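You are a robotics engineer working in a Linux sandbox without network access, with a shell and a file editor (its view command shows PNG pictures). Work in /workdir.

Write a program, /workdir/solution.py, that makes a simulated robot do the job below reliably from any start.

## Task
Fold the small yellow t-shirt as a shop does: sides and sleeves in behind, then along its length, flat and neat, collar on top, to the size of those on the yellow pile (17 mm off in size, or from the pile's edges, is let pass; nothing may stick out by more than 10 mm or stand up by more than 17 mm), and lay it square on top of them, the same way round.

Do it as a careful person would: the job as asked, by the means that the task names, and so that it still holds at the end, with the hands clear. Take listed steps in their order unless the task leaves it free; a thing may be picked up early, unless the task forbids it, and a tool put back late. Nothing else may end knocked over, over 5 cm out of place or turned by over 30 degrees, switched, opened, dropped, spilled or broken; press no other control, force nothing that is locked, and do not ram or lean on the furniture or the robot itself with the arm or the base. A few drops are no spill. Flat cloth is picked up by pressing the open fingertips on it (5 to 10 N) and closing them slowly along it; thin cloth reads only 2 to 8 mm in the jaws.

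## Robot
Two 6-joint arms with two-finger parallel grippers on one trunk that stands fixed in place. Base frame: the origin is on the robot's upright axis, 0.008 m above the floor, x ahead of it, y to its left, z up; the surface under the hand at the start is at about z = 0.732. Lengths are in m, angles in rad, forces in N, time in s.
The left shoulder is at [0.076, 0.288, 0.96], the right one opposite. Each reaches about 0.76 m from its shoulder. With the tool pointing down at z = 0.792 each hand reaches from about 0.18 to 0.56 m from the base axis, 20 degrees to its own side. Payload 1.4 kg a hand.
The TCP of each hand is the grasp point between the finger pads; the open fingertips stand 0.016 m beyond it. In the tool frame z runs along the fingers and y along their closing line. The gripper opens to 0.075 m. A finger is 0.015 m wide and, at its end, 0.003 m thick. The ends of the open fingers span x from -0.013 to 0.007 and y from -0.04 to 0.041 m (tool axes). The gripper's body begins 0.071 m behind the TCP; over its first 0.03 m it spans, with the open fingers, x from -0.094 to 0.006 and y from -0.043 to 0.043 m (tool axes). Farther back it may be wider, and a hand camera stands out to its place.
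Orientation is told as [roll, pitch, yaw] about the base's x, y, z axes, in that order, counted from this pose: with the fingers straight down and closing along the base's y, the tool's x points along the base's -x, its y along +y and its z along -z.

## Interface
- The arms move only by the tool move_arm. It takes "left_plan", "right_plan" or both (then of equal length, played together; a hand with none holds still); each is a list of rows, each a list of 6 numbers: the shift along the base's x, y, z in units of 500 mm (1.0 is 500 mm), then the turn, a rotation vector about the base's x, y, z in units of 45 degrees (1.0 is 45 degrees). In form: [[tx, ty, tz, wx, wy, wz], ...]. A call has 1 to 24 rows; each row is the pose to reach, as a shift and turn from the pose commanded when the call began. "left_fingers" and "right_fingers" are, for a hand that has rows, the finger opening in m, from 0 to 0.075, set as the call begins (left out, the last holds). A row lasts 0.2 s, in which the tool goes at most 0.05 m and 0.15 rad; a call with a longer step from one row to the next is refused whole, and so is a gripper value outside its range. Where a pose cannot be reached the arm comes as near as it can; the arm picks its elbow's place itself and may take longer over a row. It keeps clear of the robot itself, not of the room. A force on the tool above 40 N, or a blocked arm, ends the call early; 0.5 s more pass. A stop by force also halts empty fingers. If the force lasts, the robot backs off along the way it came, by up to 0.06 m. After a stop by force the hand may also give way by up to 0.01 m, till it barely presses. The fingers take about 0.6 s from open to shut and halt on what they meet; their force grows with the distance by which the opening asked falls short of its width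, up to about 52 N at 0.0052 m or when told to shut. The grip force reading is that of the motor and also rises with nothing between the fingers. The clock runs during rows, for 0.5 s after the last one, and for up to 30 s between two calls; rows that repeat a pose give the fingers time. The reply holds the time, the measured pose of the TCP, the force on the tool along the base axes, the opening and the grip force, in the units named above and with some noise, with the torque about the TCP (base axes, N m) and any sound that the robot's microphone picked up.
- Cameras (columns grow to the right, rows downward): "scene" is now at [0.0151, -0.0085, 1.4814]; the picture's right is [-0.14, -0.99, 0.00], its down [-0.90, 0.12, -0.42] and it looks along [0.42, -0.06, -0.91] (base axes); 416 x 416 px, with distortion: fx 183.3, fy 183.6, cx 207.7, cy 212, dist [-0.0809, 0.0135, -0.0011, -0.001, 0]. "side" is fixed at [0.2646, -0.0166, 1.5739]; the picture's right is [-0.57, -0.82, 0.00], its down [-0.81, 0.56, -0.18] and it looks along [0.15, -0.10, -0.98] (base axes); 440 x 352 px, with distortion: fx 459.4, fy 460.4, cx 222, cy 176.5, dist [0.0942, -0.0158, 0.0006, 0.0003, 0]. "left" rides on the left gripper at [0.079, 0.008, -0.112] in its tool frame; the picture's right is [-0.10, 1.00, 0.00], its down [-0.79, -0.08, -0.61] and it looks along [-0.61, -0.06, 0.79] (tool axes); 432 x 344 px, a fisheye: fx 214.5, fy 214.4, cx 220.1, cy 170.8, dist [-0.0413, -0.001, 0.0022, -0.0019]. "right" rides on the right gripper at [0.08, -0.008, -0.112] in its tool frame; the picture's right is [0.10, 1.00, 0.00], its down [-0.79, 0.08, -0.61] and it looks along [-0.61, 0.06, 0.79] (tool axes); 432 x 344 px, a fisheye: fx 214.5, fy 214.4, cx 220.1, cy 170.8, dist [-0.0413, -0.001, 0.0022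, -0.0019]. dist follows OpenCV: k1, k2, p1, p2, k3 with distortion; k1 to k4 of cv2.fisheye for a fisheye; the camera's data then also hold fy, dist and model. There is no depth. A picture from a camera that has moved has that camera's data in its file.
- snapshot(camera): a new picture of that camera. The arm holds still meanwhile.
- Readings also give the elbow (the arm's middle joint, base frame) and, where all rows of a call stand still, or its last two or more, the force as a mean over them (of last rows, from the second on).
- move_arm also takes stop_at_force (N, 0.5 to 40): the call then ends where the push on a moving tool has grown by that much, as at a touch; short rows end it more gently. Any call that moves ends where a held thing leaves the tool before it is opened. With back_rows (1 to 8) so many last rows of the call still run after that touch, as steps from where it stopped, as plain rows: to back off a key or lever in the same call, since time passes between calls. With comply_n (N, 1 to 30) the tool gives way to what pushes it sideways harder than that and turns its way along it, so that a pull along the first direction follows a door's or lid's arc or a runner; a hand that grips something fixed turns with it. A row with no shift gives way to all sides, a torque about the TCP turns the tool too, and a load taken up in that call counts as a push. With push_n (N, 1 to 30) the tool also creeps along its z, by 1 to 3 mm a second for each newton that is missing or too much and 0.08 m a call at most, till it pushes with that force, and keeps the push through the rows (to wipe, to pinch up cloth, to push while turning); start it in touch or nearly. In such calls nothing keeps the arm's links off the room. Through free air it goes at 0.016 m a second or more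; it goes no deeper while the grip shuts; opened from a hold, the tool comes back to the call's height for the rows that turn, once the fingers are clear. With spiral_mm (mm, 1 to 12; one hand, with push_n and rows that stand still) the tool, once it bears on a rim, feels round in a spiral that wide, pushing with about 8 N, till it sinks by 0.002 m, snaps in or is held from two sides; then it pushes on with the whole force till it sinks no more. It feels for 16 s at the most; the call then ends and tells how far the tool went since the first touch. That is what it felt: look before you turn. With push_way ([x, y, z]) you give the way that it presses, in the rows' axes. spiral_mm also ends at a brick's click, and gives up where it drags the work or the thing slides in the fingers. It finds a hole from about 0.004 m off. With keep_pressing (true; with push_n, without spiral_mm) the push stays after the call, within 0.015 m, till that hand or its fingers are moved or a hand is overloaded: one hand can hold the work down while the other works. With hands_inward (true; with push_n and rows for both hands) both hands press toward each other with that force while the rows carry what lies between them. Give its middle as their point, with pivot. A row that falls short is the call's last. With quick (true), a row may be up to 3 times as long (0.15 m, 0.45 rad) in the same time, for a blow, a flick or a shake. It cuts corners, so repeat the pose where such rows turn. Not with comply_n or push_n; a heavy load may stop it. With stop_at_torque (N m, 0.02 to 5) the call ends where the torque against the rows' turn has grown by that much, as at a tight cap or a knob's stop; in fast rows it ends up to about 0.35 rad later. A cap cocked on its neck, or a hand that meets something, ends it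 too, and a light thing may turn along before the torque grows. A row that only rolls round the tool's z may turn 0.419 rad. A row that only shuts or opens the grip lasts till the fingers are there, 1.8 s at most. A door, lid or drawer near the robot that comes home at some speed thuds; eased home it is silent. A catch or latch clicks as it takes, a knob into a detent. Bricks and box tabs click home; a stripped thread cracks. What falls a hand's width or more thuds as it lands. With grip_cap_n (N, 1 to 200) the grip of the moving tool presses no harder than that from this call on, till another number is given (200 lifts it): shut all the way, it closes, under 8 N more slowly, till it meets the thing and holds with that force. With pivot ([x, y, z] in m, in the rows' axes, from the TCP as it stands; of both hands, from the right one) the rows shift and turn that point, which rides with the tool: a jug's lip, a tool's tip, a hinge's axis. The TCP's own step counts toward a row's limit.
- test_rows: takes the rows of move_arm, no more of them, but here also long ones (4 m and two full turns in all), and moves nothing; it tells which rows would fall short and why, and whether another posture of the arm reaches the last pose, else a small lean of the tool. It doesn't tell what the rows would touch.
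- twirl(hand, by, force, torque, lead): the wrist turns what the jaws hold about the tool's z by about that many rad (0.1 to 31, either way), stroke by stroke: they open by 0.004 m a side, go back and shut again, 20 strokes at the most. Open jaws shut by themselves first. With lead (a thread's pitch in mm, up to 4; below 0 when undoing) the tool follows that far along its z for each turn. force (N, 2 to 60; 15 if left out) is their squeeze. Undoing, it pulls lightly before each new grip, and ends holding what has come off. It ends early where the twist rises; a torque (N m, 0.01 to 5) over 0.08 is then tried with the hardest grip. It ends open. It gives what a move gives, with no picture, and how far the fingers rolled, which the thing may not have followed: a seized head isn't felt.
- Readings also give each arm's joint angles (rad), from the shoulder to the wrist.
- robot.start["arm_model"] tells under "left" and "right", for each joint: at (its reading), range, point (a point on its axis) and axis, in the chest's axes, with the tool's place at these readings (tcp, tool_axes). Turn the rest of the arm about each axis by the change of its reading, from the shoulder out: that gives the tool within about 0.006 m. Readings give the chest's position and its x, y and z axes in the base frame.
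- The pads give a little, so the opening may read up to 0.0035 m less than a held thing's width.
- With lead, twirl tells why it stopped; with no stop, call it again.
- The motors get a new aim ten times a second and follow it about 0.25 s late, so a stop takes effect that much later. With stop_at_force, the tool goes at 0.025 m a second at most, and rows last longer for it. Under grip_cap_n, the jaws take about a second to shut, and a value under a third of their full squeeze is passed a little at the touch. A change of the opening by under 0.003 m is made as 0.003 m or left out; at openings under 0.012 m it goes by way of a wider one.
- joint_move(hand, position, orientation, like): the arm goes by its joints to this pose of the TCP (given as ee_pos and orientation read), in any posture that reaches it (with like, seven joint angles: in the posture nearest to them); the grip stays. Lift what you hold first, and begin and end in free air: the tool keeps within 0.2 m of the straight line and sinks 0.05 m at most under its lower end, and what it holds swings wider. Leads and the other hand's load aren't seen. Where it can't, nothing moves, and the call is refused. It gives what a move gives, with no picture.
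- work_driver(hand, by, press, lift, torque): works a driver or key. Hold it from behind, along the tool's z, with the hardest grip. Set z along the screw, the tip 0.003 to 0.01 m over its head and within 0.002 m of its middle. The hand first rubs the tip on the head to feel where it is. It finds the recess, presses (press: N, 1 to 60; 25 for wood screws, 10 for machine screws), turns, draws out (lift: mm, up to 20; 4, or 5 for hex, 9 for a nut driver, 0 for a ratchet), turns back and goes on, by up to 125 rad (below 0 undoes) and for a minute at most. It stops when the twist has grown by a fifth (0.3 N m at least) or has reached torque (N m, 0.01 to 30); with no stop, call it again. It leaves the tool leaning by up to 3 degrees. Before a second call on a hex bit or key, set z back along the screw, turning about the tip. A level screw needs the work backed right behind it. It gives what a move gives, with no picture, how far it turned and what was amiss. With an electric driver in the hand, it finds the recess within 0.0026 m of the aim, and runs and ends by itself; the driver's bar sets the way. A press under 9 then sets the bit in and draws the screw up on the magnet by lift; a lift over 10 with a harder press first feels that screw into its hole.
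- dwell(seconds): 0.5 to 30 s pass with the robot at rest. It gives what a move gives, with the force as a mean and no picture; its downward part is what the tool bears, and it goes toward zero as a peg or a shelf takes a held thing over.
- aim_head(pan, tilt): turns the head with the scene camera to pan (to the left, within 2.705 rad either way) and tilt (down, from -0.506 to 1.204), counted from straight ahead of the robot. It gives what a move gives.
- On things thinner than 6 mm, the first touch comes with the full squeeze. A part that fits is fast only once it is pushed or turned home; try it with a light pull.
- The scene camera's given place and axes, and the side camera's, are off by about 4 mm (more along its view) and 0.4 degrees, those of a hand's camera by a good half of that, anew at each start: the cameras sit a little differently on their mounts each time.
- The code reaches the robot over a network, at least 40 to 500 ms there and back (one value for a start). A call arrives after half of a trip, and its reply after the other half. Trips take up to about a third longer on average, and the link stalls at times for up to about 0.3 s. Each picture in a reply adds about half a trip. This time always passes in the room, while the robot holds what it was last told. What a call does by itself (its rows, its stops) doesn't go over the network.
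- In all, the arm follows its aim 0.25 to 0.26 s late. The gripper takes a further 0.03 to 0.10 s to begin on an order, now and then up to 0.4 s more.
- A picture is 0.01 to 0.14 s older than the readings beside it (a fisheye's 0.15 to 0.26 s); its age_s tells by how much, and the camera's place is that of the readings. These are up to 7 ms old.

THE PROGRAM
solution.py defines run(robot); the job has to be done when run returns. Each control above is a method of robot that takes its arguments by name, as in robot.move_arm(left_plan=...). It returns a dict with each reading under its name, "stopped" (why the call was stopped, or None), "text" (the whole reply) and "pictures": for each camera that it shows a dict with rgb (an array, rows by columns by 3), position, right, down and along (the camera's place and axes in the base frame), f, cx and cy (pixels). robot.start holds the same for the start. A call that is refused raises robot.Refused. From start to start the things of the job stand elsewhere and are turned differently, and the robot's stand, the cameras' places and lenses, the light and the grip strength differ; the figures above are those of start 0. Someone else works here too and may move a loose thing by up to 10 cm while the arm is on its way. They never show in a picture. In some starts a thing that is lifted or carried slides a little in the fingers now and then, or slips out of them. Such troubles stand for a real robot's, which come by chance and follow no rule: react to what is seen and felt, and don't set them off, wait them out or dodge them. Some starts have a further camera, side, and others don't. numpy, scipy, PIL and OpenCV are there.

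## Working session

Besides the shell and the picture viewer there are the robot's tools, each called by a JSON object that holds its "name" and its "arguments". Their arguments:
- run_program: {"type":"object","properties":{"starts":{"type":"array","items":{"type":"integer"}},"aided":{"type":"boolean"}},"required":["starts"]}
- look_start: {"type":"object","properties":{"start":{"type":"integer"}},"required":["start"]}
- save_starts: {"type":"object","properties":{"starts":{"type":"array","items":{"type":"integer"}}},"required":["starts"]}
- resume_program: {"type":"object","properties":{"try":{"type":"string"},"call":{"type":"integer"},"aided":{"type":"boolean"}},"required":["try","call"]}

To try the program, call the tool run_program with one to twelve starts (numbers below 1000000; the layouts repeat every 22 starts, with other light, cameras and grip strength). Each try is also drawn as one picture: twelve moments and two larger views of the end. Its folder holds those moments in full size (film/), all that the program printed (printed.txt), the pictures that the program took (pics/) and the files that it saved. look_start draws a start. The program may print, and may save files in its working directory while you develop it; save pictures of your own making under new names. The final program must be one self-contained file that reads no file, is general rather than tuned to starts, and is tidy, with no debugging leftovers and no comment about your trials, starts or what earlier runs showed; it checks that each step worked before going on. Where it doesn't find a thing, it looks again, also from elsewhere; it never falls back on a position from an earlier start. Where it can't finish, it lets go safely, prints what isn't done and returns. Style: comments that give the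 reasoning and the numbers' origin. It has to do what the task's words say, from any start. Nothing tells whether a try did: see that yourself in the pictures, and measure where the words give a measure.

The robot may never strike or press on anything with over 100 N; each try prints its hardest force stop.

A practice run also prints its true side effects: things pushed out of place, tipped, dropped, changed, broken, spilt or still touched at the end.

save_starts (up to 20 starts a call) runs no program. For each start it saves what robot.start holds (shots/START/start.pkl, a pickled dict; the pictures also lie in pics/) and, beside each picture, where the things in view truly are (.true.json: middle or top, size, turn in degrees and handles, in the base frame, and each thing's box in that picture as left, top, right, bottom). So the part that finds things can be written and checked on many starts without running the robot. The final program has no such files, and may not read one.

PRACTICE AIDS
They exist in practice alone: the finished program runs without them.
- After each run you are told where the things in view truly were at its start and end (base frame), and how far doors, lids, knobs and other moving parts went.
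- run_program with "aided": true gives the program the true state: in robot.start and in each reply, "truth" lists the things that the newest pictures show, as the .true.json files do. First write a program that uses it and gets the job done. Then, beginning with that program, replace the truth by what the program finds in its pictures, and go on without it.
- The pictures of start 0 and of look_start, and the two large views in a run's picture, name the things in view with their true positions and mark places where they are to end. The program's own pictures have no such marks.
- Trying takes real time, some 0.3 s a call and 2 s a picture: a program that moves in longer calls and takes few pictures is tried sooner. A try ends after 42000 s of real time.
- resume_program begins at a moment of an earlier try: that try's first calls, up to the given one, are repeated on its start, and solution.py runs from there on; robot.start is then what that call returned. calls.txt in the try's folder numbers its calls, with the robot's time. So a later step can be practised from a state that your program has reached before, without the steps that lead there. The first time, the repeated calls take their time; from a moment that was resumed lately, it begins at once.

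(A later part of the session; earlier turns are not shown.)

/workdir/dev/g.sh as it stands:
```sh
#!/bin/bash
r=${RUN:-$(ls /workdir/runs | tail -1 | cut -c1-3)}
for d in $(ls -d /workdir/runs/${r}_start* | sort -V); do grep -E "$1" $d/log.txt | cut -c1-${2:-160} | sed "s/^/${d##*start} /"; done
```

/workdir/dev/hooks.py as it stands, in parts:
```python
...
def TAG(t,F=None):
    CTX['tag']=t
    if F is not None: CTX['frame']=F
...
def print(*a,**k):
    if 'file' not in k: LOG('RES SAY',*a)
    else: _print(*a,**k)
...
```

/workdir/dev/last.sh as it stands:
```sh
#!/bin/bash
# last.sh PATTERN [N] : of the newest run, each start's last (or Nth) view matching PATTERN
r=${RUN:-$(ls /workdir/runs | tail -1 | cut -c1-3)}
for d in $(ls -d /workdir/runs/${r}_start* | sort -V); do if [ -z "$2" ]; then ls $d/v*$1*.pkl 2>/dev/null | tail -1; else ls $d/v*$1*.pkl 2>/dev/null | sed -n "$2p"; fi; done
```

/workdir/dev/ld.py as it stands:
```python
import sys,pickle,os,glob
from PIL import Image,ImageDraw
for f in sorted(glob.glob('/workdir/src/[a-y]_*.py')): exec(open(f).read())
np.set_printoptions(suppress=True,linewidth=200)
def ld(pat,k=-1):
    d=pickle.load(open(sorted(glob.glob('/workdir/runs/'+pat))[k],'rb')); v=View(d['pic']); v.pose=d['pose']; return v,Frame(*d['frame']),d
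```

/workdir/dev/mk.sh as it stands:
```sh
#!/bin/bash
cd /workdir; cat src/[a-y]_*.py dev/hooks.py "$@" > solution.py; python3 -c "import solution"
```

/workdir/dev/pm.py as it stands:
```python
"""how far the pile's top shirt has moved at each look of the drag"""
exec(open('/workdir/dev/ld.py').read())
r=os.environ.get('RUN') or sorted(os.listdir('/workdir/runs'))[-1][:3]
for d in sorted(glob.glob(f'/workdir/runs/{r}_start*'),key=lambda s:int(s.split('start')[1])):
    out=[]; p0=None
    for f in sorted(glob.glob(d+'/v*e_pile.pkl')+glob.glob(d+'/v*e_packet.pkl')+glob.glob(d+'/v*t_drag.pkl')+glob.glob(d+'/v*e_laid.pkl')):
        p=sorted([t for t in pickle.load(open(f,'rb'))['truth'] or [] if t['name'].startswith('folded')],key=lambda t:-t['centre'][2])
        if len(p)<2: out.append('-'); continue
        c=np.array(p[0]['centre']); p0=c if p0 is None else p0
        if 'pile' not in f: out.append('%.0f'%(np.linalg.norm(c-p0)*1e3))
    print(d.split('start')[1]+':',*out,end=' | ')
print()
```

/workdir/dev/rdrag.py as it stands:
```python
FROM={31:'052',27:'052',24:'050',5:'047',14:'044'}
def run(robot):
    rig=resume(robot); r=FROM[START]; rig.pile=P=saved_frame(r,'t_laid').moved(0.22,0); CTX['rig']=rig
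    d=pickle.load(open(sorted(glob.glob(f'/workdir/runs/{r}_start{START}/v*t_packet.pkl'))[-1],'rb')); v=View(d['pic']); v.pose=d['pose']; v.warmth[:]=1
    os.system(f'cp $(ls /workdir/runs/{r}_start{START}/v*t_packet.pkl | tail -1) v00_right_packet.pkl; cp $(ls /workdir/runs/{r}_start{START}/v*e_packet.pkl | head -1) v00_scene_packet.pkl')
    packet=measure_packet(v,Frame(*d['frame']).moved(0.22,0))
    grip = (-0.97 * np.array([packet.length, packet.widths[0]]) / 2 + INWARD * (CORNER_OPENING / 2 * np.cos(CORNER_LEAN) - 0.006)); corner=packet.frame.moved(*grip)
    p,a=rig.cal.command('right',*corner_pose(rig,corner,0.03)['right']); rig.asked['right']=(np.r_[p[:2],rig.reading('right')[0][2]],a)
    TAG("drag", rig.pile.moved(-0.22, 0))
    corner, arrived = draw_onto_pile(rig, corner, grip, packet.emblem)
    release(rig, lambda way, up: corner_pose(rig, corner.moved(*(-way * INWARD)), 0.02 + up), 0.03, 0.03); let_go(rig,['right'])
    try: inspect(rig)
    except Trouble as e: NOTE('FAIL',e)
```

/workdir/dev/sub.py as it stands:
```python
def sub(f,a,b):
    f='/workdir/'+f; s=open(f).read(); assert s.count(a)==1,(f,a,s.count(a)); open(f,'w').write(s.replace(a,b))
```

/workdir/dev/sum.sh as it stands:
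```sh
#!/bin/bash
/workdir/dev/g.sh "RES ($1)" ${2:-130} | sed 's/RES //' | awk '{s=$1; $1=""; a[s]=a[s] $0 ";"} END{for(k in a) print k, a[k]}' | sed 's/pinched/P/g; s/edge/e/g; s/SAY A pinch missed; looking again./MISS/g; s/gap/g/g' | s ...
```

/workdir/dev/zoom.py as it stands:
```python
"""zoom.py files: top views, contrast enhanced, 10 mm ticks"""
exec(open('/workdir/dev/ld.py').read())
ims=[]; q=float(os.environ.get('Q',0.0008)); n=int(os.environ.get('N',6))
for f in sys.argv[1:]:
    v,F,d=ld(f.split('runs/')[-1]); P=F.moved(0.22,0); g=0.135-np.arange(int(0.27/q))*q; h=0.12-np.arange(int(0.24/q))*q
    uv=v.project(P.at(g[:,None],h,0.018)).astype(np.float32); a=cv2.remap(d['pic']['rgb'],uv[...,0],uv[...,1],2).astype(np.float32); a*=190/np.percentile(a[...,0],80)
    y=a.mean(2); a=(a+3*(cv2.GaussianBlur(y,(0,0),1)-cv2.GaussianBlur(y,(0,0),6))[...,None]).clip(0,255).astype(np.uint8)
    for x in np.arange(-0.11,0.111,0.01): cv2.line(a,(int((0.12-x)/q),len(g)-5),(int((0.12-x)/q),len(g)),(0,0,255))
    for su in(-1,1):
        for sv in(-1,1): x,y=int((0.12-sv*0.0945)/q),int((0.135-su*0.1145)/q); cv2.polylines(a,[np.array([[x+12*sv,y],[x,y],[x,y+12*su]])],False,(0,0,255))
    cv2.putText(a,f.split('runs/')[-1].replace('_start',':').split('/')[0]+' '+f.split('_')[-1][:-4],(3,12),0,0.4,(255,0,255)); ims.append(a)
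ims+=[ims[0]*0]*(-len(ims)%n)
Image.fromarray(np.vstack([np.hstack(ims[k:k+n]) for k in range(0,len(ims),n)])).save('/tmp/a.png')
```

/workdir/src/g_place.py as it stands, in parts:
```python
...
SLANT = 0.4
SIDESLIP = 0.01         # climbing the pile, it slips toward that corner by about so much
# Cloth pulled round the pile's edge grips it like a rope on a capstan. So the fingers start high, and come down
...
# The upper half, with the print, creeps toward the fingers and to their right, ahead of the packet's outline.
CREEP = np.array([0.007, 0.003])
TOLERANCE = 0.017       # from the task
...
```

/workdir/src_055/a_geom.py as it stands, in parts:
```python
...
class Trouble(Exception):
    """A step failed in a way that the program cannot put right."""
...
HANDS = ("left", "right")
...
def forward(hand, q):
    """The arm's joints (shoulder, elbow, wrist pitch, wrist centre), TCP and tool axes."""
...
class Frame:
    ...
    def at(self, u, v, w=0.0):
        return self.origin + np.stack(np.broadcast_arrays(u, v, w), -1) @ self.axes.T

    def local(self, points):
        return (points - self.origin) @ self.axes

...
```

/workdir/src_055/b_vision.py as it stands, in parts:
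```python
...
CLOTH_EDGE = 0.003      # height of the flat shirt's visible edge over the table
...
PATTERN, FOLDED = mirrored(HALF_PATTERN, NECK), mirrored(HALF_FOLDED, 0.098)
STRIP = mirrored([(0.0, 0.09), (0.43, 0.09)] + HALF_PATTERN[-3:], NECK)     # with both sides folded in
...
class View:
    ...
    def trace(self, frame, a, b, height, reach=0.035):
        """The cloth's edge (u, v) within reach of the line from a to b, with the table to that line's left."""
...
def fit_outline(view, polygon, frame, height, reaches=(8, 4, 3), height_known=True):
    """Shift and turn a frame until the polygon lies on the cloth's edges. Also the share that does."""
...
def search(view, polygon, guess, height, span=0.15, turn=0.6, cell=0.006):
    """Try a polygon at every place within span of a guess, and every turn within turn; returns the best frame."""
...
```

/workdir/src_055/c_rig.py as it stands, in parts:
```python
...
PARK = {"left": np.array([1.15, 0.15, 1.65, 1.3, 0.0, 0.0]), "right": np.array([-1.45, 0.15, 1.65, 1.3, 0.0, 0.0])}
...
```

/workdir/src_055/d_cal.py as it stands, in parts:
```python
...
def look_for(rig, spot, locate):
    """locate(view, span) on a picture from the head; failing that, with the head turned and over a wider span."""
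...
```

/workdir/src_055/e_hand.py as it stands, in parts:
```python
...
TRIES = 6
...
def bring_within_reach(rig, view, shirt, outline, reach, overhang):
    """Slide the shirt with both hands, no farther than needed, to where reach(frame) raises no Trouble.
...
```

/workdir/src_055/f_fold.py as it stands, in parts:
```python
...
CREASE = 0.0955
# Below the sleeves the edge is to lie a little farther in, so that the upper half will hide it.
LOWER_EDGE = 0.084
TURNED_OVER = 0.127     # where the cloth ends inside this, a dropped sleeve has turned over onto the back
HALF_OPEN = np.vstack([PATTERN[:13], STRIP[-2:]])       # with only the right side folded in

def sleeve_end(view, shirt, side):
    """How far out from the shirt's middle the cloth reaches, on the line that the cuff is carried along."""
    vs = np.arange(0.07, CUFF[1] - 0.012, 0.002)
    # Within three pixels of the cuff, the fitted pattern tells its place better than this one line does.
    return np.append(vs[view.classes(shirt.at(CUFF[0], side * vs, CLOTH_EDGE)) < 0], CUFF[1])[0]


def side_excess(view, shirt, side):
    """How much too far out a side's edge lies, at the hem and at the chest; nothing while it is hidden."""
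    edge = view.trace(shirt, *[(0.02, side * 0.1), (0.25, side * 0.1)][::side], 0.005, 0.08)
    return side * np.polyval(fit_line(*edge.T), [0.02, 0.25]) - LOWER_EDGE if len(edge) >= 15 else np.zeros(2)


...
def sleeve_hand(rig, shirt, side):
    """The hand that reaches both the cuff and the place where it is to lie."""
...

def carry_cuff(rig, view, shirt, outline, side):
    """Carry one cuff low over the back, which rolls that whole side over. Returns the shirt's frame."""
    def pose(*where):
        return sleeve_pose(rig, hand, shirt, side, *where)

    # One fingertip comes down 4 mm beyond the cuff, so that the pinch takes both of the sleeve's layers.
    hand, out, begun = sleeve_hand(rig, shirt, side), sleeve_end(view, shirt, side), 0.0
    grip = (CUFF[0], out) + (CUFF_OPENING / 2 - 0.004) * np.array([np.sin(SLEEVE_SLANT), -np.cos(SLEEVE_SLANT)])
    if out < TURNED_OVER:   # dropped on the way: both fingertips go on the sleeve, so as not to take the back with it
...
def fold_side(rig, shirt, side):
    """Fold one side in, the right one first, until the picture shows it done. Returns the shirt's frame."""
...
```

{"name": "run_program", "arguments": {"starts": [45,26,28,30,35,38,39,40,283,42,43,59], "aided": true}}

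```text
start 45: the program ran to its end; ended at 373 s after 221 calls; force stops 0; side effects: none; picture: runs/055_start45/film.png
truly, at the start (base frame, m): small yellow t-shirt middle [0.501, 0.154, 0.736], its own corners (two of the hem, then the upper outer ends) [[0.296, -0.044, 0.735], [0.248, 0.285, 0.736], [0.578, 0.42, 0.736], [0.651, -0.079, 0.736]], the middle of its top edge [0.702, 0.183, 0.735], 100% lying open; folded yellow t-shirt middle [0.5, -0.231, 0.765], turned -101.0 degrees; folded yellow t-shirt middle [0.508, -0.226, 0.743], turned -104.0 degrees
truly, at the end (base frame, m): small yellow t-shirt middle [0.494, -0.231, 0.787], its own corners (two of the hem, then the upper outer ends) [[0.574, -0.234, 0.781], [0.548, -0.291, 0.78], [0.514, -0.223, 0.78], [0.538, -0.267, 0.793]], the middle of its top edge [0.609, -0.252, 0.776], 29% lying open

start 26: the program ran to its end; ended at 248 s after 177 calls; force stops 0; side effects: none; picture: runs/055_start26/film.png
truly, at the start (base frame, m): small yellow t-shirt middle [0.431, -0.02, 0.749], its own corners (two of the hem, then the upper outer ends) [[0.196, -0.182, 0.749], [0.203, 0.151, 0.749], [0.55, 0.229, 0.749], [0.54, -0.275, 0.75]], the middle of its top edge [0.634, -0.025, 0.748], 100% lying open; folded yellow t-shirt middle [0.369, -0.49, 0.778], turned -87.0 degrees; folded yellow t-shirt middle [0.381, -0.483, 0.757], turned -90.0 degrees
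truly, at the end (base frame, m): small yellow t-shirt middle [0.367, -0.498, 0.8], its own corners (two of the hem, then the upper outer ends) [[0.44, -0.478, 0.795], [0.437, -0.545, 0.793], [0.376, -0.492, 0.793], [0.427, -0.528, 0.807]], the middle of its top edge [0.488, -0.491, 0.787], 29% lying open; folded yellow t-shirt middle [0.369, -0.491, 0.778], turned -87.0 degrees; folded yellow t-shirt middle [0.381, -0.483, 0.757], turned -90.0 degrees

start 28: the program ran to its end; ended at 367 s after 216 calls; force stops 0; side effects: none; picture: runs/055_start28/film.png
truly, at the start (base frame, m): small yellow t-shirt middle [0.57, 0.146, 0.752], its own corners (two of the hem, then the upper outer ends) [[0.367, -0.055, 0.751], [0.315, 0.274, 0.751], [0.643, 0.413, 0.752], [0.722, -0.085, 0.752]], the middle of its top edge [0.77, 0.178, 0.751], 100% lying open
truly, at the end (base frame, m): small yellow t-shirt middle [0.561, -0.311, 0.802], its own corners (two of the hem, then the upper outer ends) [[0.621, -0.229, 0.796], [0.65, -0.328, 0.799], [0.585, -0.266, 0.796], [0.618, -0.34, 0.806]], the middle of its top edge [0.671, -0.275, 0.793], 28% lying open

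start 30: the program ran to its end; ended at 273 s after 183 calls; force stops 0; side effects: none; picture: runs/055_start30/film.png
truly, at the start (base frame, m): small yellow t-shirt middle [0.475, 0.029, 0.74], its own corners (two of the hem, then the upper outer ends) [[0.229, -0.115, 0.74], [0.26, 0.217, 0.74], [0.612, 0.27, 0.741], [0.566, -0.232, 0.741]], the middle of its top edge [0.677, 0.011, 0.74], 100% lying open; folded yellow t-shirt middle [0.346, -0.423, 0.769], turned -86.0 degrees; folded yellow t-shirt middle [0.358, -0.412, 0.748], turned -88.0 degrees
truly, at the end (base frame, m): small yellow t-shirt middle [0.335, -0.416, 0.792], its own corners (two of the hem, then the upper outer ends) [[0.414, -0.39, 0.787], [0.418, -0.422, 0.79], [0.37, -0.363, 0.791], [0.383, -0.444, 0.793]], the middle of its top edge [0.45, -0.408, 0.781], 28% lying open; folded yellow t-shirt middle [0.346, -0.423, 0.769], turned -86.0 degrees; folded yellow t-shirt middle [0.358, -0.412, 0.748], turned -88.0 degrees

start 35: the program ran to its end; ended at 373 s after 211 calls; force stops 0; side effects: none; picture: runs/055_start35/film.png
truly, at the start (base frame, m): small yellow t-shirt middle [0.483, -0.062, 0.75], its own corners (two of the hem, then the upper outer ends) [[0.211, -0.15, 0.749], [0.313, 0.167, 0.749], [0.669, 0.144, 0.75], [0.515, -0.337, 0.75]], the middle of its top edge [0.676, -0.124, 0.749], 100% lying open; folded yellow t-shirt middle [0.396, -0.555, 0.778], turned -128.0 degrees; folded yellow t-shirt middle [0.405, -0.553, 0.757], turned -131.0 degrees
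truly, at the end (base frame, m): small yellow t-shirt middle [0.391, -0.552, 0.801], its own corners (two of the hem, then the upper outer ends) [[0.478, -0.601, 0.796], [0.421, -0.64, 0.794], [0.443, -0.535, 0.798], [0.402, -0.608, 0.809]], the middle of its top edge [0.481, -0.618, 0.794], 27% lying open; folded yellow t-shirt middle [0.396, -0.555, 0.778], turned -129.0 degrees; folded yellow t-shirt middle [0.405, -0.553, 0.757], turned -131.0 degrees

start 38: the program ran to its end; ended at 330 s after 176 calls; force stops 0; side effects: none; picture: runs/055_start38/film.png
truly, at the start (base frame, m): small yellow t-shirt middle [0.437, 0.082, 0.747], its own corners (two of the hem, then the upper outer ends) [[0.175, -0.031, 0.747], [0.246, 0.295, 0.747], [0.603, 0.304, 0.748], [0.495, -0.189, 0.748]], the middle of its top edge [0.635, 0.039, 0.747], 100% lying open; folded yellow t-shirt middle [0.365, -0.341, 0.776], turned -96.0 degrees; folded yellow t-shirt middle [0.375, -0.345, 0.755], turned -99.0 degrees
truly, at the end (base frame, m): small yellow t-shirt middle [0.359, -0.336, 0.798], its own corners (two of the hem, then the upper outer ends) [[0.435, -0.285, 0.791], [0.438, -0.361, 0.792], [0.397, -0.295, 0.795], [0.408, -0.372, 0.8]], the middle of its top edge [0.474, -0.348, 0.788], 28% lying open; folded yellow t-shirt middle [0.365, -0.341, 0.776], turned -96.0 degrees; folded yellow t-shirt middle [0.375, -0.345, 0.755], turned -99.0 degrees

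start 39: the program ran to its end; ended at 353 s after 209 calls; force stops 0; side effects: none; picture: runs/055_start39/film.png
truly, at the start (base frame, m): small yellow t-shirt middle [0.464, 0.092, 0.747], its own corners (two of the hem, then the upper outer ends) [[0.219, -0.055, 0.747], [0.247, 0.277, 0.747], [0.6, 0.333, 0.748], [0.557, -0.17, 0.748]], the middle of its top edge [0.666, 0.074, 0.747], 100% lying open; folded yellow t-shirt middle [0.488, -0.368, 0.776], turned -89.0 degrees; folded yellow t-shirt middle [0.498, -0.367, 0.755], turned -91.0 degrees
truly, at the end (base frame, m): small yellow t-shirt middle [0.487, -0.364, 0.799], its own corners (two of the hem, then the upper outer ends) [[0.571, -0.335, 0.793], [0.567, -0.392, 0.791], [0.497, -0.338, 0.795], [0.534, -0.391, 0.8]], the middle of its top edge [0.602, -0.362, 0.789], 27% lying open

start 40: the program ran to its end; ended at 338 s after 209 calls; force stops 0; side effects: none; picture: runs/055_start40/film.png
truly, at the start (base frame, m): small yellow t-shirt middle [0.495, 0.086, 0.75], its own corners (two of the hem, then the upper outer ends) [[0.294, -0.116, 0.75], [0.239, 0.212, 0.75], [0.566, 0.354, 0.751], [0.65, -0.144, 0.751]], the middle of its top edge [0.695, 0.12, 0.75], 100% lying open; folded yellow t-shirt middle [0.407, -0.403, 0.779], turned -73.0 degrees; folded yellow t-shirt middle [0.417, -0.391, 0.758], turned -75.0 degrees
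truly, at the end (base frame, m): small yellow t-shirt middle [0.401, -0.406, 0.802], its own corners (two of the hem, then the upper outer ends) [[0.475, -0.335, 0.795], [0.493, -0.438, 0.794], [0.398, -0.367, 0.801], [0.453, -0.429, 0.807]], the middle of its top edge [0.502, -0.371, 0.792], 27% lying open; folded yellow t-shirt middle [0.407, -0.403, 0.779], turned -73.0 degrees; folded yellow t-shirt middle [0.417, -0.391, 0.758], turned -75.0 degrees

start 283: the program ran to its end; ended at 282 s after 195 calls; force stops 0; side effects: none; picture: runs/055_start283/film.png
truly, at the start (base frame, m): small yellow t-shirt middle [0.449, -0.004, 0.741], its own corners (two of the hem, then the upper outer ends) [[0.207, -0.155, 0.74], [0.229, 0.178, 0.741], [0.58, 0.24, 0.741], [0.546, -0.263, 0.741]], the middle of its top edge [0.651, -0.017, 0.74], 100% lying open; folded yellow t-shirt middle [0.341, -0.481, 0.77], turned -123.0 degrees; folded yellow t-shirt middle [0.351, -0.478, 0.748], turned -126.0 degrees
truly, at the end (base frame, m): small yellow t-shirt middle [0.335, -0.481, 0.792], its own corners (two of the hem, then the upper outer ends) [[0.409, -0.504, 0.786], [0.383, -0.547, 0.786], [0.35, -0.479, 0.786], [0.356, -0.549, 0.797]], the middle of its top edge [0.432, -0.548, 0.781], 28% lying open; folded yellow t-shirt middle [0.341, -0.482, 0.77], turned -123.0 degrees; folded yellow t-shirt middle [0.351, -0.478, 0.748], turned -126.0 degrees

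start 42: the program ran to its end; ended at 327 s after 195 calls; force stops 0; side effects: none; picture: runs/055_start42/film.png
truly, at the start (base frame, m): small yellow t-shirt middle [0.461, 0.221, 0.738], its own corners (two of the hem, then the upper outer ends) [[0.242, 0.037, 0.737], [0.217, 0.369, 0.738], [0.555, 0.482, 0.738], [0.594, -0.022, 0.739]], the middle of its top edge [0.662, 0.237, 0.737], 100% lying open; folded yellow t-shirt middle [0.497, -0.31, 0.767], turned -80.0 degrees; folded yellow t-shirt middle [0.506, -0.305, 0.746], turned -83.0 degrees
truly, at the end (base frame, m): small yellow t-shirt middle [0.495, -0.316, 0.789], its own corners (two of the hem, then the upper outer ends) [[0.578, -0.275, 0.784], [0.58, -0.356, 0.782], [0.512, -0.288, 0.785], [0.554, -0.334, 0.789]], the middle of its top edge [0.605, -0.295, 0.781], 28% lying open

start 43: the program ran to its end; ended at 294 s after 194 calls; force stops 0; side effects: none; picture: runs/055_start43/film.png
truly, at the start (base frame, m): small yellow t-shirt middle [0.482, 0.057, 0.741], its own corners (two of the hem, then the upper outer ends) [[0.211, -0.032, 0.74], [0.311, 0.286, 0.741], [0.667, 0.264, 0.741], [0.516, -0.218, 0.741]], the middle of its top edge [0.675, -0.004, 0.74], 100% lying open; folded yellow t-shirt middle [0.343, -0.442, 0.77], turned -98.0 degrees; folded yellow t-shirt middle [0.353, -0.441, 0.748], turned -101.0 degrees
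truly, at the end (base frame, m): small yellow t-shirt middle [0.335, -0.44, 0.792], its own corners (two of the hem, then the upper outer ends) [[0.419, -0.434, 0.786], [0.409, -0.493, 0.784], [0.373, -0.395, 0.79], [0.381, -0.486, 0.799]], the middle of its top edge [0.445, -0.461, 0.782], 27% lying open; folded yellow t-shirt middle [0.343, -0.442, 0.77], turned -98.0 degrees; folded yellow t-shirt middle [0.353, -0.441, 0.748], turned -101.0 degrees

start 59: the program ran to its end; ended at 357 s after 205 calls; force stops 0; side effects: none; picture: runs/055_start59/film.png
truly, at the start (base frame, m): small yellow t-shirt middle [0.507, -0.111, 0.752], its own corners (two of the hem, then the upper outer ends) [[0.248, -0.232, 0.751], [0.31, 0.096, 0.752], [0.667, 0.115, 0.752], [0.572, -0.381, 0.753]], the middle of its top edge [0.706, -0.149, 0.751], 100% lying open; folded yellow t-shirt middle [0.356, -0.585, 0.781], turned -126.0 degrees; folded yellow t-shirt middle [0.365, -0.582, 0.76], turned -129.0 degrees
truly, at the end (base frame, m): small yellow t-shirt middle [0.35, -0.587, 0.803], its own corners (two of the hem, then the upper outer ends) [[0.422, -0.638, 0.798], [0.374, -0.678, 0.796], [0.393, -0.57, 0.801], [0.374, -0.64, 0.803]], the middle of its top edge [0.441, -0.646, 0.793], 28% lying open; folded yellow t-shirt middle [0.356, -0.585, 0.781], turned -126.0 degrees; folded yellow t-shirt middle [0.365, -0.582, 0.76], turned -129.0 degrees
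```

```bash
cd /workdir; dev/sum.sh 'FAIL|SAY|at |top|edge' 200 | sed 's/those of the pile 181 x 218 mm; its es are//; s/; top / /g' | cut -c1-400; python3 dev/pm.py | cut -c1-600; python3 dev/land.py; python3 dev/zoom.py $(dev/last.sh t_laid)
```

```text
26  e [-3 0]; e [1 1]; at [103 46] 17.7; at [80 32] 27.1; at [58 15] 25.3; at [32 -1] 17.5; at [9 -9] -3.1; at [3 -5] 0.9 36 36 36 35 35; SAY The shirt measures 192 x 223 mm,  within 14 mm of theirs.; SAY Done.;
28  e [1 1]; e [2 0]; at [97 53] 17.6; at [78 30] 29.8; at [60 6] 22.4; at [33 7] 9.2; at [12 9] 11.1; at [0 8] 0.0 33 33 32 32 32; SAY The shirt measures 187 x 221 mm,  within 12 mm of theirs.; SAY Done.;
30  e [-7 0]; e [-2 0]; at [100 25] 13.3; at [77 12] 15.0; at [50 0] 9.1; at [19 3] 1.1; at [0 0] -0.6 41 41 37 36 36; SAY The shirt measures 182 x 219 mm,  within 10 mm of theirs.; SAY Done.;
35  e [1 -1]; e [15 10]; e [2 -2]; at [100 60] 23.3; at [70 54] 39; at [45 39] 47; at [28 15] 41; at [21 1] 16.9; at [11 -7] -0.4; at [4 -3] 0.9; at [-1 -2] 0.2 37 37 33 33 33; SAY The shirt measures 183 x 216 mm,  within 7 mm of theirs.; SAY Done.;
38  e [-13 0]; e [3 -1]; at [97 47] 19.2; at [76 31] 29.2; at [54 10] 24.7; at [29 -1] 12.5; at [12 -2] -1.7; at [1 0] 0.7 36 36 36 36 36; SAY The shirt measures 180 x 222 mm,  within 11 mm of theirs.; SAY Done.;
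39  e [0 6]; e [-2 1]; e [0 1]; at [91 55] 20.8; at [71 29] 33; at [50 9] 25.8; at [27 -2] 11.1; at [13 -2] -3.1; at [1 -1] 0.5 34 34 34 33 33; SAY The shirt measures 182 x 219 mm,  within 9 mm of theirs.; SAY Done.;
40  e [3 2]; e [1 -1]; e [-1 0]; SAY The upper half came out too long; laying it over again.; at [99 34] 15.9; at [77 10] 18.1; at [50 -2] 7.0; at [24 2] -2.0; at [12 4] 3.8; at [0 0] -1.1 38 38 38 38 31; SAY The shirt measures 184 x 213 mm,  within 6 mm of theirs.; SAY Done.;
42  e [2 -2]; e [2 1]; at [102 44] 18.1; at [80 28] 25.6; at [55 17] 23.1; at [32 3] 20.7; at [12 -6] 1.7; at [0 -6] 0.1 38 38 37 36 36; SAY The shirt measures 186 x 216 mm,  within 10 mm of theirs.; SAY Done.;
43  e [-5 -2]; e [3 0]; e [3 0]; at [99 24] 12.7; at [77 1] 11.8; at [46 -2] 0.2; at [20 0] -3.0; at [0 0] 0.0 36 35 35 35 35; SAY The shirt measures 183 x 218 mm,  within 5 mm of theirs.; SAY Done.;
45  e [-1 -1]; e [13 10]; e [-4 -1]; at [87 76] 27.1; at [67 59] 46; at [48 40] 46; at [31 18] 43; at [14 3] 21.2; at [-4 4] 1.2 33 33 33 33 33; SAY The shirt measures 182 x 226 mm,  within 10 mm of theirs.; SAY Done.;
59  e [-9 -1]; e [13 7]; e [-1 -3]; at [99 52] 19.8; at [76 35] 31; at [54 17] 28.5; at [29 3] 20.9; at [12 -5] 1.9; at [2 -5] -0.0 37 37 32 32 32; SAY The shirt measures 185 x 219 mm,  within 7 mm of theirs.; SAY Done.;
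283  e [-5 -1]; e [-5 1]; at [102 53] 20.5; at [87 30] 28.6; at [57 17] 22.3; at [32 5] 21.5; at [9 -2] 6.6; at [0 -5] -0.7 36 36 35 35 35; SAY The shirt measures 183 x 223 mm,  within 12 mm of theirs.; SAY Done.;
26: 0 0 0 1 1 1 1 1 1 | 28: - - 0 0 0 0 0 0 0 - | 30: 0 0 0 0 0 0 0 0 | 35: 0 0 0 0 0 0 0 0 0 0 0 | 38: 0 0 0 0 0 0 0 0 0 | 39: - - 0 0 0 0 0 0 0 - | 40: 0 0 0 0 0 0 0 0 0 | 42: - - 0 0 3 3 3 3 3 - | 43: 0 0 0 0 0 0 0 0 | 45: - - 0 0 0 0 0 0 0 - | 59: 0 0 0 0 0 0 0 0 0 | 283: 0 0 1 1 1 1 1 1 1 | 
  26 fold u -101  -98 ( 0.8°) L  83  90 R  -98  -91 neck 119  -6 hem  72  65 top 32 gap 6.0 pile [ 0 -1] 0
  28 fold u -105 -114 (-2.8°) L  91  92 R  -79 -102 neck 104  -3 hem  73  66 top 31 gap 5.3 pile [0 0] 0
  30 fold u -113 -108 ( 2.0°) L  84 104 R  -78  -80 neck 105   8 hem  70  72 top 35 gap 5.9 pile [0 0] 0
  35 fold u -106 -105 ( 0.6°) L  79  95 R  -82  -83 neck 106   5 hem  93  73 top 33 gap 5.3 pile [0 0] -1
  38 fold u -115  -97 ( 6.3°) L  83  97 R  -86  -85 neck 109   4 hem  64  75 top 34 gap 5.5 pile [0 0] 0
  39 fold u -102  -95 ( 2.4°) L  89  97 R  -78  -81 neck 114   4 hem  84  79 top 32 gap 6.4 pile [0 0] 0
  40 fold u -106 -106 ( 0.0°) L  82  94 R  -82  -92 neck 100   3 hem  85  72 top 32 gap 6.6 pile [0 0] 0
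  42 fold u -101 -103 (-0.9°) L  81  89 R  -89 -100 neck 109  -4 hem  86  74 top 34 gap 7.0 pile [0 0] 0
  43 fold u -109 -108 ( 0.5°) L  85  90 R  -76  -92 neck 104  -5 hem  74  72 top 32 gap 5.8 pile [0 0] 0
  45 fold u -105 -105 ( 0.2°) L  81  92 R  -79  -96 neck 111   0 hem  73  59 top 32 gap 5.9 pile [0 0] 0
  59 fold u -103 -105 (-0.7°) L  77  94 R  -84  -93 neck 105   1 hem  85  69 top 30 gap 7.3 pile [0 0] 0
 283 fold u -104 -108 (-1.5°) L  81  86 R  -78  -99 neck 112  -6 hem  69  71 top 35 gap 7.8 pile [ 1 -1] 0
```

View /tmp/a.png

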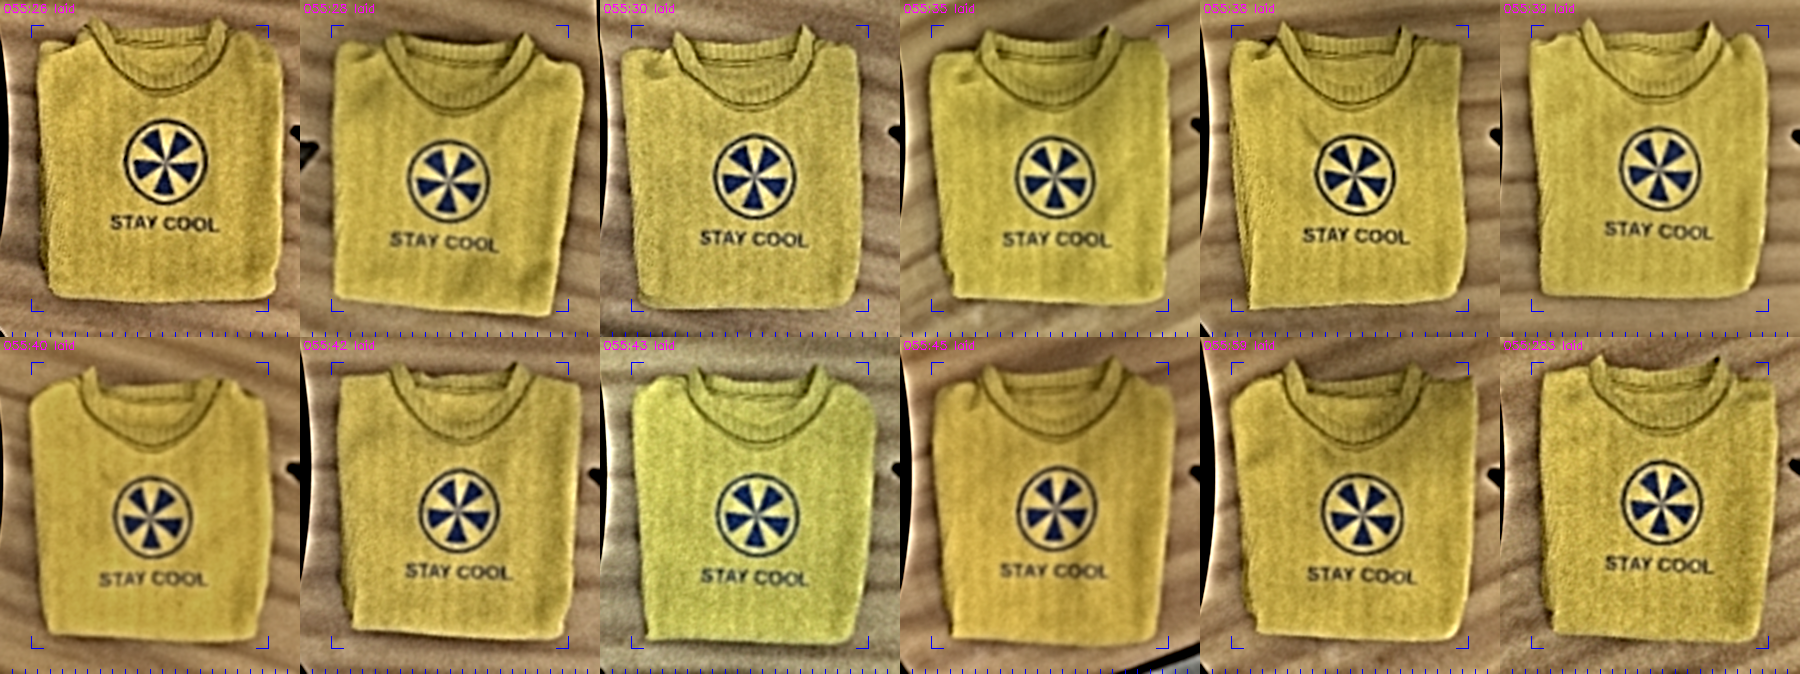

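```bash
cd /workdir && python3 dev/yaw.py 050 | tail -5 | head -3;  python3 dev/yaw.py 055 | tail -4 | head -2; python3 dev/bias.py 050 055 | tail -3; grep -E ' 193\.[789]' runs/047_start5/calls.txt; grep -E '^(packet|drag) ' runs/044_start14/log.txt | grep -B1 -m1 ^drag | head -1 | cut -c1-30; echo 'SIDESLIP=0.0' > /tmp/o.py; dev/mk.sh dev/rdrag.py /tmp/o.py
```

```text
true seen | print0 print_drag print_laid | em0 em1 | mid | tip-grip | len0 len1 w0 w1
[ -0.1  -0.2  -3.   33.8  -2.4  -3.8   1.1  -6.5  -2.1   1.2  -2.6  12.1   7.3 224.3 219.6 173.3 192.4 175.1 191.6]
[ 1.7  1.1  2.4 33.9  2.1  2.7  2.   2.9  1.6  1.7  2.1  3.5  2.4  4.6  3.5  4.2  4.8  4.5  5.2]
[ -0.    0.3  -2.7  41.7  -2.4  -5.1   1.4  -7.8  -2.5   3.5  -1.9  12.1   4.9 222.2 219.5 174.5 191.7 175.6 192.4]
[ 1.7  1.9  2.8 48.1  1.5  3.6  3.2  2.7  2.6  2.7  3.3  4.   5.7  4.3  3.6  5.3  5.1  4.7  4. ]
pile-true uvw yaw | packet-pile uv yaw | true-seen fold neck v width | cam
[  1.9   1.   -1.5   0.2   2.3  -2.3   0.1  -1.3  -6.4   2.6 -10.2 -17.2  47.6 335.1]
[ 1.7  1.8  1.2  0.3  2.5  2.8  1.6  2.3  2.6  4.5  9.1  4.4 31.2  2.1]
94 193.8 s move_arm
packet   t=317.0 rt=2259 r tip
```

{"name": "resume_program", "arguments": {"try": "047_start5", "call": 94, "aided": true}}

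```text
start 5: the program ran to its end; ended at 225 s after 23 calls; force stops 0; side effects: none; picture: runs/056_start5/film.png
truly, at the start (base frame, m): small yellow t-shirt middle [0.449, -0.039, 0.747], its own corners (two of the hem, then the upper outer ends) [[0.208, -0.193, 0.746], [0.226, 0.139, 0.746], [0.576, 0.207, 0.747], [0.55, -0.297, 0.747]], the middle of its top edge [0.651, -0.05, 0.746], 100% lying open; folded yellow t-shirt middle [0.436, -0.504, 0.775], turned -74.0 degrees; folded yellow t-shirt middle [0.446, -0.493, 0.754], turned -77.0 degrees
truly, at the end (base frame, m): small yellow t-shirt middle [0.436, -0.509, 0.799], its own corners (two of the hem, then the upper outer ends) [[0.52, -0.47, 0.792], [0.531, -0.544, 0.791], [0.432, -0.521, 0.795], [0.486, -0.529, 0.804]], the middle of its top edge [0.538, -0.476, 0.794], 27% lying open; folded yellow t-shirt middle [0.436, -0.504, 0.775], turned -74.0 degrees; folded yellow t-shirt middle [0.446, -0.493, 0.754], turned -77.0 degrees
```

```bash
cd /workdir; dev/sum.sh 'FAIL|SAY|at |packet' 200 | cut -c1-600; python3 dev/pm.py; python3 dev/land.py;  grep -E ' (317\.[01]|316\.9)' runs/044_start14/calls.txt
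```

```text
5  packet 216 [172 200] [1 4] -2.2 em [-9 4]; at [102 12] 12.0; at [78 4] 6.7; at [47 3] 3.7; at [20 0] 3.6; at [1 -3] -0.8; packet 212 [176 197] [5 -4] -1.2 em [-12 -1]; SAY The shirt measures 186 x 212 mm, those of the pile 181 x 218 mm; its es are within 10 mm of theirs.;
5: 0 0 0 0 0 0 | 
   5 fold u  -96 -101 (-1.6°) L  82  91 R  -79 -106 neck 106  -1 hem  90  80 top 36 gap 6.3 pile [0 0] 0
157 317.0 s move_arm
```

```bash
cd /workdir && python3 - <<'EOF'
exec(open('dev/sub.py').read())
g='src/g_place.py'; f='src/f_fold.py'
sub(g,"SIDESLIP = 0.01         #","SIDESLIP = 0.005        #")
sub(g,"CREEP = np.array([0.007, 0.003])","CREEP = np.array([0.0085, 0.0015])")
s=open(f).read()
a=s.index("def carry_cuff("); b=s.index("# ----",a)
print(s[a:b])
EOF
```

```text
def carry_cuff(rig, view, shirt, outline, side):
    """Carry one cuff low over the back, which rolls that whole side over. Returns the shirt's frame."""
    def pose(*where):
        return sleeve_pose(rig, hand, shirt, side, *where)

    # One fingertip comes down 4 mm beyond the cuff, so that the pinch takes both of the sleeve's layers.
    hand, out, begun = sleeve_hand(rig, shirt, side), sleeve_end(view, shirt, side), 0.0
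    grip = (CUFF[0], out) + (CUFF_OPENING / 2 - 0.004) * np.array([np.sin(SLEEVE_SLANT), -np.cos(SLEEVE_SLANT)])
    if out < TURNED_OVER:   # dropped on the way: both fingertips go on the sleeve, so as not to take the back with it
        grip, begun = (CUFF[0] + 0.01, out - 0.045), 0.55
    touch = pinch(rig, view, *[pose(grip, height, begun, give)
                               for height, give in ((0.07, FREE), (0.008, LEVEL), (0.02, LOOSE))], CUFF_OPENING)
    if touch is None:
        return shirt
    # The height of the touch corrects that of the carry; the second cuff has to clear the first.
    low = np.clip(touch[0], 0.0005, 0.0125) + (0.0115 if side < 0 else 0.0175)
    shirt = fit_outline(rig.look(), outline, shirt, CLOTH_EDGE)[0]      # closing the jaws draws the shirt along
    held = shirt.local(rig.tip(hand)[0])[:2] * [1, side]
    NOTE("pinched", side, hand[0], round(rig.gap(hand) * 1e3, 1), out * 1e3, held * 1e3)
    if begun:
        held[1] = 2 * (out + 0.006) - held[1]       # where that spot lay on the flat shirt
    arc = []
    for share in np.linspace(begun + 0.15, 1, 12):
        over = (1 - np.cos(np.pi * share)) / 2
        # A bow toward the hem keeps the side slack while it turns over; the pull at the end straightens it.
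        end = held + [np.interp(over, [0, 0.35, 0.65, 0.9], [0, -0.02, -0.01, 0.016]), 2 * (CREASE - held[1]) * over]
        arc.append(pose(end, low + 0.04 * np.sin(np.pi * share), share, LOOSE))
    if carry(rig, arc, step=0.045):
        before = np.inf
        for _ in range(TRIES):
            hem, chest = side_excess(rig.look(), shirt, side)
            NOTE("edge", np.array([hem, chest]) * 1e3)
            if not 0.003 < max(hem, chest) < before - 0.002:    # a pull that gains nothing drags the whole shirt
                break
            before = max(hem, chest)
            # Taking the cuff farther across draws the edge in at the chest; toward the collar, at the hem.
            across = np.clip(1.2 * chest - 0.15 * hem, 0.0, 0.015)
            end = end + [np.clip(0.6 * hem + 0.25 * across, 0.0, 0.015), -across]
            carry(rig, [pose(end, low, 1, FREE)])
        outward = np.array([np.sin(CUFF_END_HEADING), -np.cos(CUFF_END_HEADING)])
        release(rig, lambda way, up: pose(end + way * outward, low + up, 1, LOOSE), 0.04)
        rig.go(pose(end, low + 0.08, 1, FREE), step=0.03)
        rig.park()
    else:
        let_go(rig, [hand])
    return shirt


def fold_side(rig, shirt, side):
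    """Fold one side in, the right one first, until the picture shows it done. Returns the shirt's frame."""
    def locate(view, span):
        frame = search(view, shape, shirt, CLOTH_EDGE, span)
        frame, share = fit_outline(view, unfolded, frame, CLOTH_EDGE)
        NOTE("share", share * 100)
        if share < 0.2:
            raise Trouble("the shirt can't be made out")
        return frame, view

    def reach(place):
        for each in {side, 1}:
            sleeve_hand(rig, place, each)

    shape, unfolded = (PATTERN, PATTERN) if side < 0 else (HALF_OPEN, PATTERN[:13])
    out = CUFF[1]
    for _ in range(TRIES):
        TAG("side" + "2" * (side > 0), shirt)
        if out >= TURNED_OVER:  # once the sleeve has turned over, too little of the pattern is left to search for
            shirt, view = look_for(rig, shirt.at(0.23, 0.0), locate)
            moved = bring_within_reach(rig, view, shirt, shape, reach, 0.0)
            if moved:
                shirt = moved
                continue
            # The edge that is folded already helps to follow the shirt, with the shape that it really has.
            folded = view.trace(shirt, (0.41, -0.09), (0.01, -0.09), CLOTH_EDGE)[::6]
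            outline = np.vstack([unfolded, folded, folded[-1:] * [0, 1]]) if side > 0 else shape
        shirt = carry_cuff(rig, view, shirt, outline, side)
        view = rig.look()
        out = sleeve_end(view, shirt, side)
        NOTE("check", out * 1e3, side_excess(view, shirt, side) * 1e3)
        if max(out - CREASE, *side_excess(view, shirt, side)) < 0.014:
            return shirt
    raise Trouble("a side could not be folded in")
```

```bash
cd /workdir && python3 - <<'EOF'
f='src/f_fold.py'
s=open(f).read()
a=s.index("def fold_side("); b=s.index("# ----",a)
s=s[:a]+'''def fold_side(rig, shirt, side):
    """Fold one side in, the right one first, until the picture shows it done. Returns the shirt's frame."""
    def locate(view, span):
        places = [search(view, shape, shirt, CLOTH_EDGE, span) for shape in (before, after)]
        frame, share = max((fit_outline(view, outline, place, CLOTH_EDGE) for place in places), key=lambda fit: fit[1])
        NOTE("share", share * 100)
        if share < 0.2:
            raise Trouble("the shirt can't be made out")
        return frame, view

    def reach(place):
        for each in {side, 1}:
            sleeve_hand(rig, place, each)

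    before, after, outline = (PATTERN, HALF_OPEN, PATTERN) if side < 0 else (HALF_OPEN, STRIP, LEFT_PART)
    for _ in range(TRIES):
        TAG("side" + "2" * (side > 0), shirt)
        shirt, view = look_for(rig, shirt.at(0.23, 0.0), locate)
        NOTE("check", sleeve_end(view, shirt, side) * 1e3, side_excess(view, shirt, side) * 1e3)
        if max(sleeve_end(view, shirt, side) - CREASE, *side_excess(view, shirt, side)) < SIDE_TOLERANCE:
            return shirt
        moved = bring_within_reach(rig, view, shirt, before, reach, 0.0)
        if side > 0:    # the edge that is folded already helps to follow the shirt, with the shape that it really has
            folded = view.trace(shirt, (0.41, -0.09), (0.01, -0.09), CLOTH_EDGE)[::6]
            outline = np.vstack([LEFT_PART, folded, folded[-1:] * [0, 1]])
        shirt = moved or carry_cuff(rig, view, shirt, outline, side)
    raise Trouble("a side could not be folded in")


'''+s[b:]
open(f,'w').write(s)
exec(open('dev/sub.py').read())
sub(f,"HALF_OPEN = np.vstack([PATTERN[:13], STRIP[-2:]])       # with only the right side folded in","""LEFT_PART = PATTERN[:13]                                # from the left hem corner up to and round the collar
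HALF_OPEN = np.vstack([LEFT_PART, STRIP[-2:]])          # with only the right side folded in""")
sub(f,"LOWER_EDGE = 0.084\n","LOWER_EDGE = 0.084\nSIDE_TOLERANCE = 0.014  # so much too far out on both sides, the width is still let pass\n")
EOF
cat > /tmp/chk.py <<'EOF'
exec(open('/workdir/dev/ld.py').read())
NOTE=TAG=lambda *a:None
from multiprocessing import Pool
def one(d):
  n=d.split('runs/')[1]; R=[]
  for t,side in(('side',-1),('side2',1)):
    L=[ld(f.split('runs/')[1]) for f in sorted(glob.glob(d+f'/v*e_{t}.pkl'))]
    L=[l for l in L if all(np.linalg.norm(l[2]['tips'][h][0]-forward(h,PARK[h])[1])<0.08 for h in HANDS)]
    before, after, outline = (PATTERN, HALF_OPEN, PATTERN) if side < 0 else (HALF_OPEN, STRIP, LEFT_PART); r=[]
    for view,shirt,D in L:
        places = [search(view, shape, shirt, CLOTH_EDGE, 0.15) for shape in (before, after)]
        f, share = max((fit_outline(view, outline, place, CLOTH_EDGE) for place in places), key=lambda fit: fit[1])
        r.append(np.r_[share*100,sleeve_end(view,f,side)*1e3,side_excess(view,f,side)*1e3,shirt.local(f.at(.22,0))[:2]*1e3-[220,0],np.degrees(f.yaw-shirt.yaw)])
        if side>0:
            folded = view.trace(f, (0.41, -0.09), (0.01, -0.09), CLOTH_EDGE)[::6]; outline = np.vstack([LEFT_PART, folded, folded[-1:] * [0, 1]])
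    R.append((n,side,np.array(r)))
  return R
with Pool(8) as p: R=sum(p.map(one,sorted(sum([glob.glob(f'/workdir/runs/{r}_start*') for r in sys.argv[1:]],[]))),[])
if len(sys.argv)==2:
    for n,s,r in R:
        if len(r) and ((r[:,1]>100)&(r[:,1]<244)).any(): print(n,s,*[x.round().astype(int) for x in r if x[1]<244])
else:
  for side in(-1,1):
    for name,A in (('open',np.vstack([r[:-1] for n,s,r in R if s==side])),('done',np.vstack([r[-1:] for n,s,r in R if s==side]))): print(side,name,len(A),A.min(0).round(),A.mean(0).round(),A.max(0).round())
EOF
export OMP_NUM_THREADS=1; time python3 /tmp/chk.py 044 046 047 050 055; python3 /tmp/chk.py 052 | cut -c1-260
```

```text
-1 open 95 [ 66. 245.  76.  76.  -7. -13.  -4.] [ 91. 245.  82.  82.   0.  -1.  -0.] [ 99. 245.  83.  84.   7.   4.   3.]
-1 done 58 [ 44.  82. -20.  -3.  -5. -23.  -6.] [ 55.  87.  -2.  -1.   3. -12.  -2.] [60. 92.  3.  3. 13. -4.  2.]
1 open 61 [ 56. 245.  81.  81.  -4.  -2.  -1.] [ 59. 245.  82.  83.  -2.  -1.  -0.] [ 96. 245.  83.  85.   1.   3.   0.]
1 done 58 [ 37.  86. -10.  -4.  -1.   4.   0.] [45. 92.  2.  1.  3.  7.  2.] [51. 96.  7.  6.  6. 12.  3.]
052_start22 1 [ 67 134  86  76   0  10   1]
052_start24 -1 [ 68 116  90  42   2  -6   0] [55 74 -2 -5  2 -7 -1]
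052_start25 -1 [ 80 150  83  82   4 -13  -1]
052_start27 -1 [ 61 170  82  82   0  -9  -2] [ 61 170  82  82   0   0   0] [ 43  92 -15   6   2  -4  -1]
052_start29 1 [ 75 196  82  83   3   6   1] [ 76 196  82  83   0   0   0] [46 96  3  7  2 -2 -1]
052_start31 1 [ 43 120  87  43   3   8   2] [37 94 -4  3  5  7  1]
052_start34 1 [ 51 114  37  27   6  10   2] [36 72 29 -5 88  6 -8] [ 27  70  15 -27  97 -12 -15] [ 25  70 -34 -15  99 -12 -18]
052_start9 -1 [ 44 106  32  23  -1 -13  -3] [53 94  8 14 38 -2  7] [ 38  70  28  -5 118  23  29] [ 30  70 107  10 109  17  29]
real	0m10.031s
user	0m18.968s
sys	0m0.495s
```

```bash
cd /workdir && cat dev/final.sh && dev/final.sh && wc -l solution.py
```

```text
#!/bin/bash
cd /workdir; cat src/[a-y]_*.py | grep -vE '^\s*(NOTE|TAG)\(' > solution.py; grep -nE 'NOTE|TAG|HEM\(|TRACE|open\(' solution.py; python3 -c "import solution"; python3 -m pyflakes solution.py 2>/dev/null; wc solution.py; awk 'length>120{print FILENAME": "FNR": "length}' solution.py
 1504 10230 77445 solution.py
1504 solution.py
```

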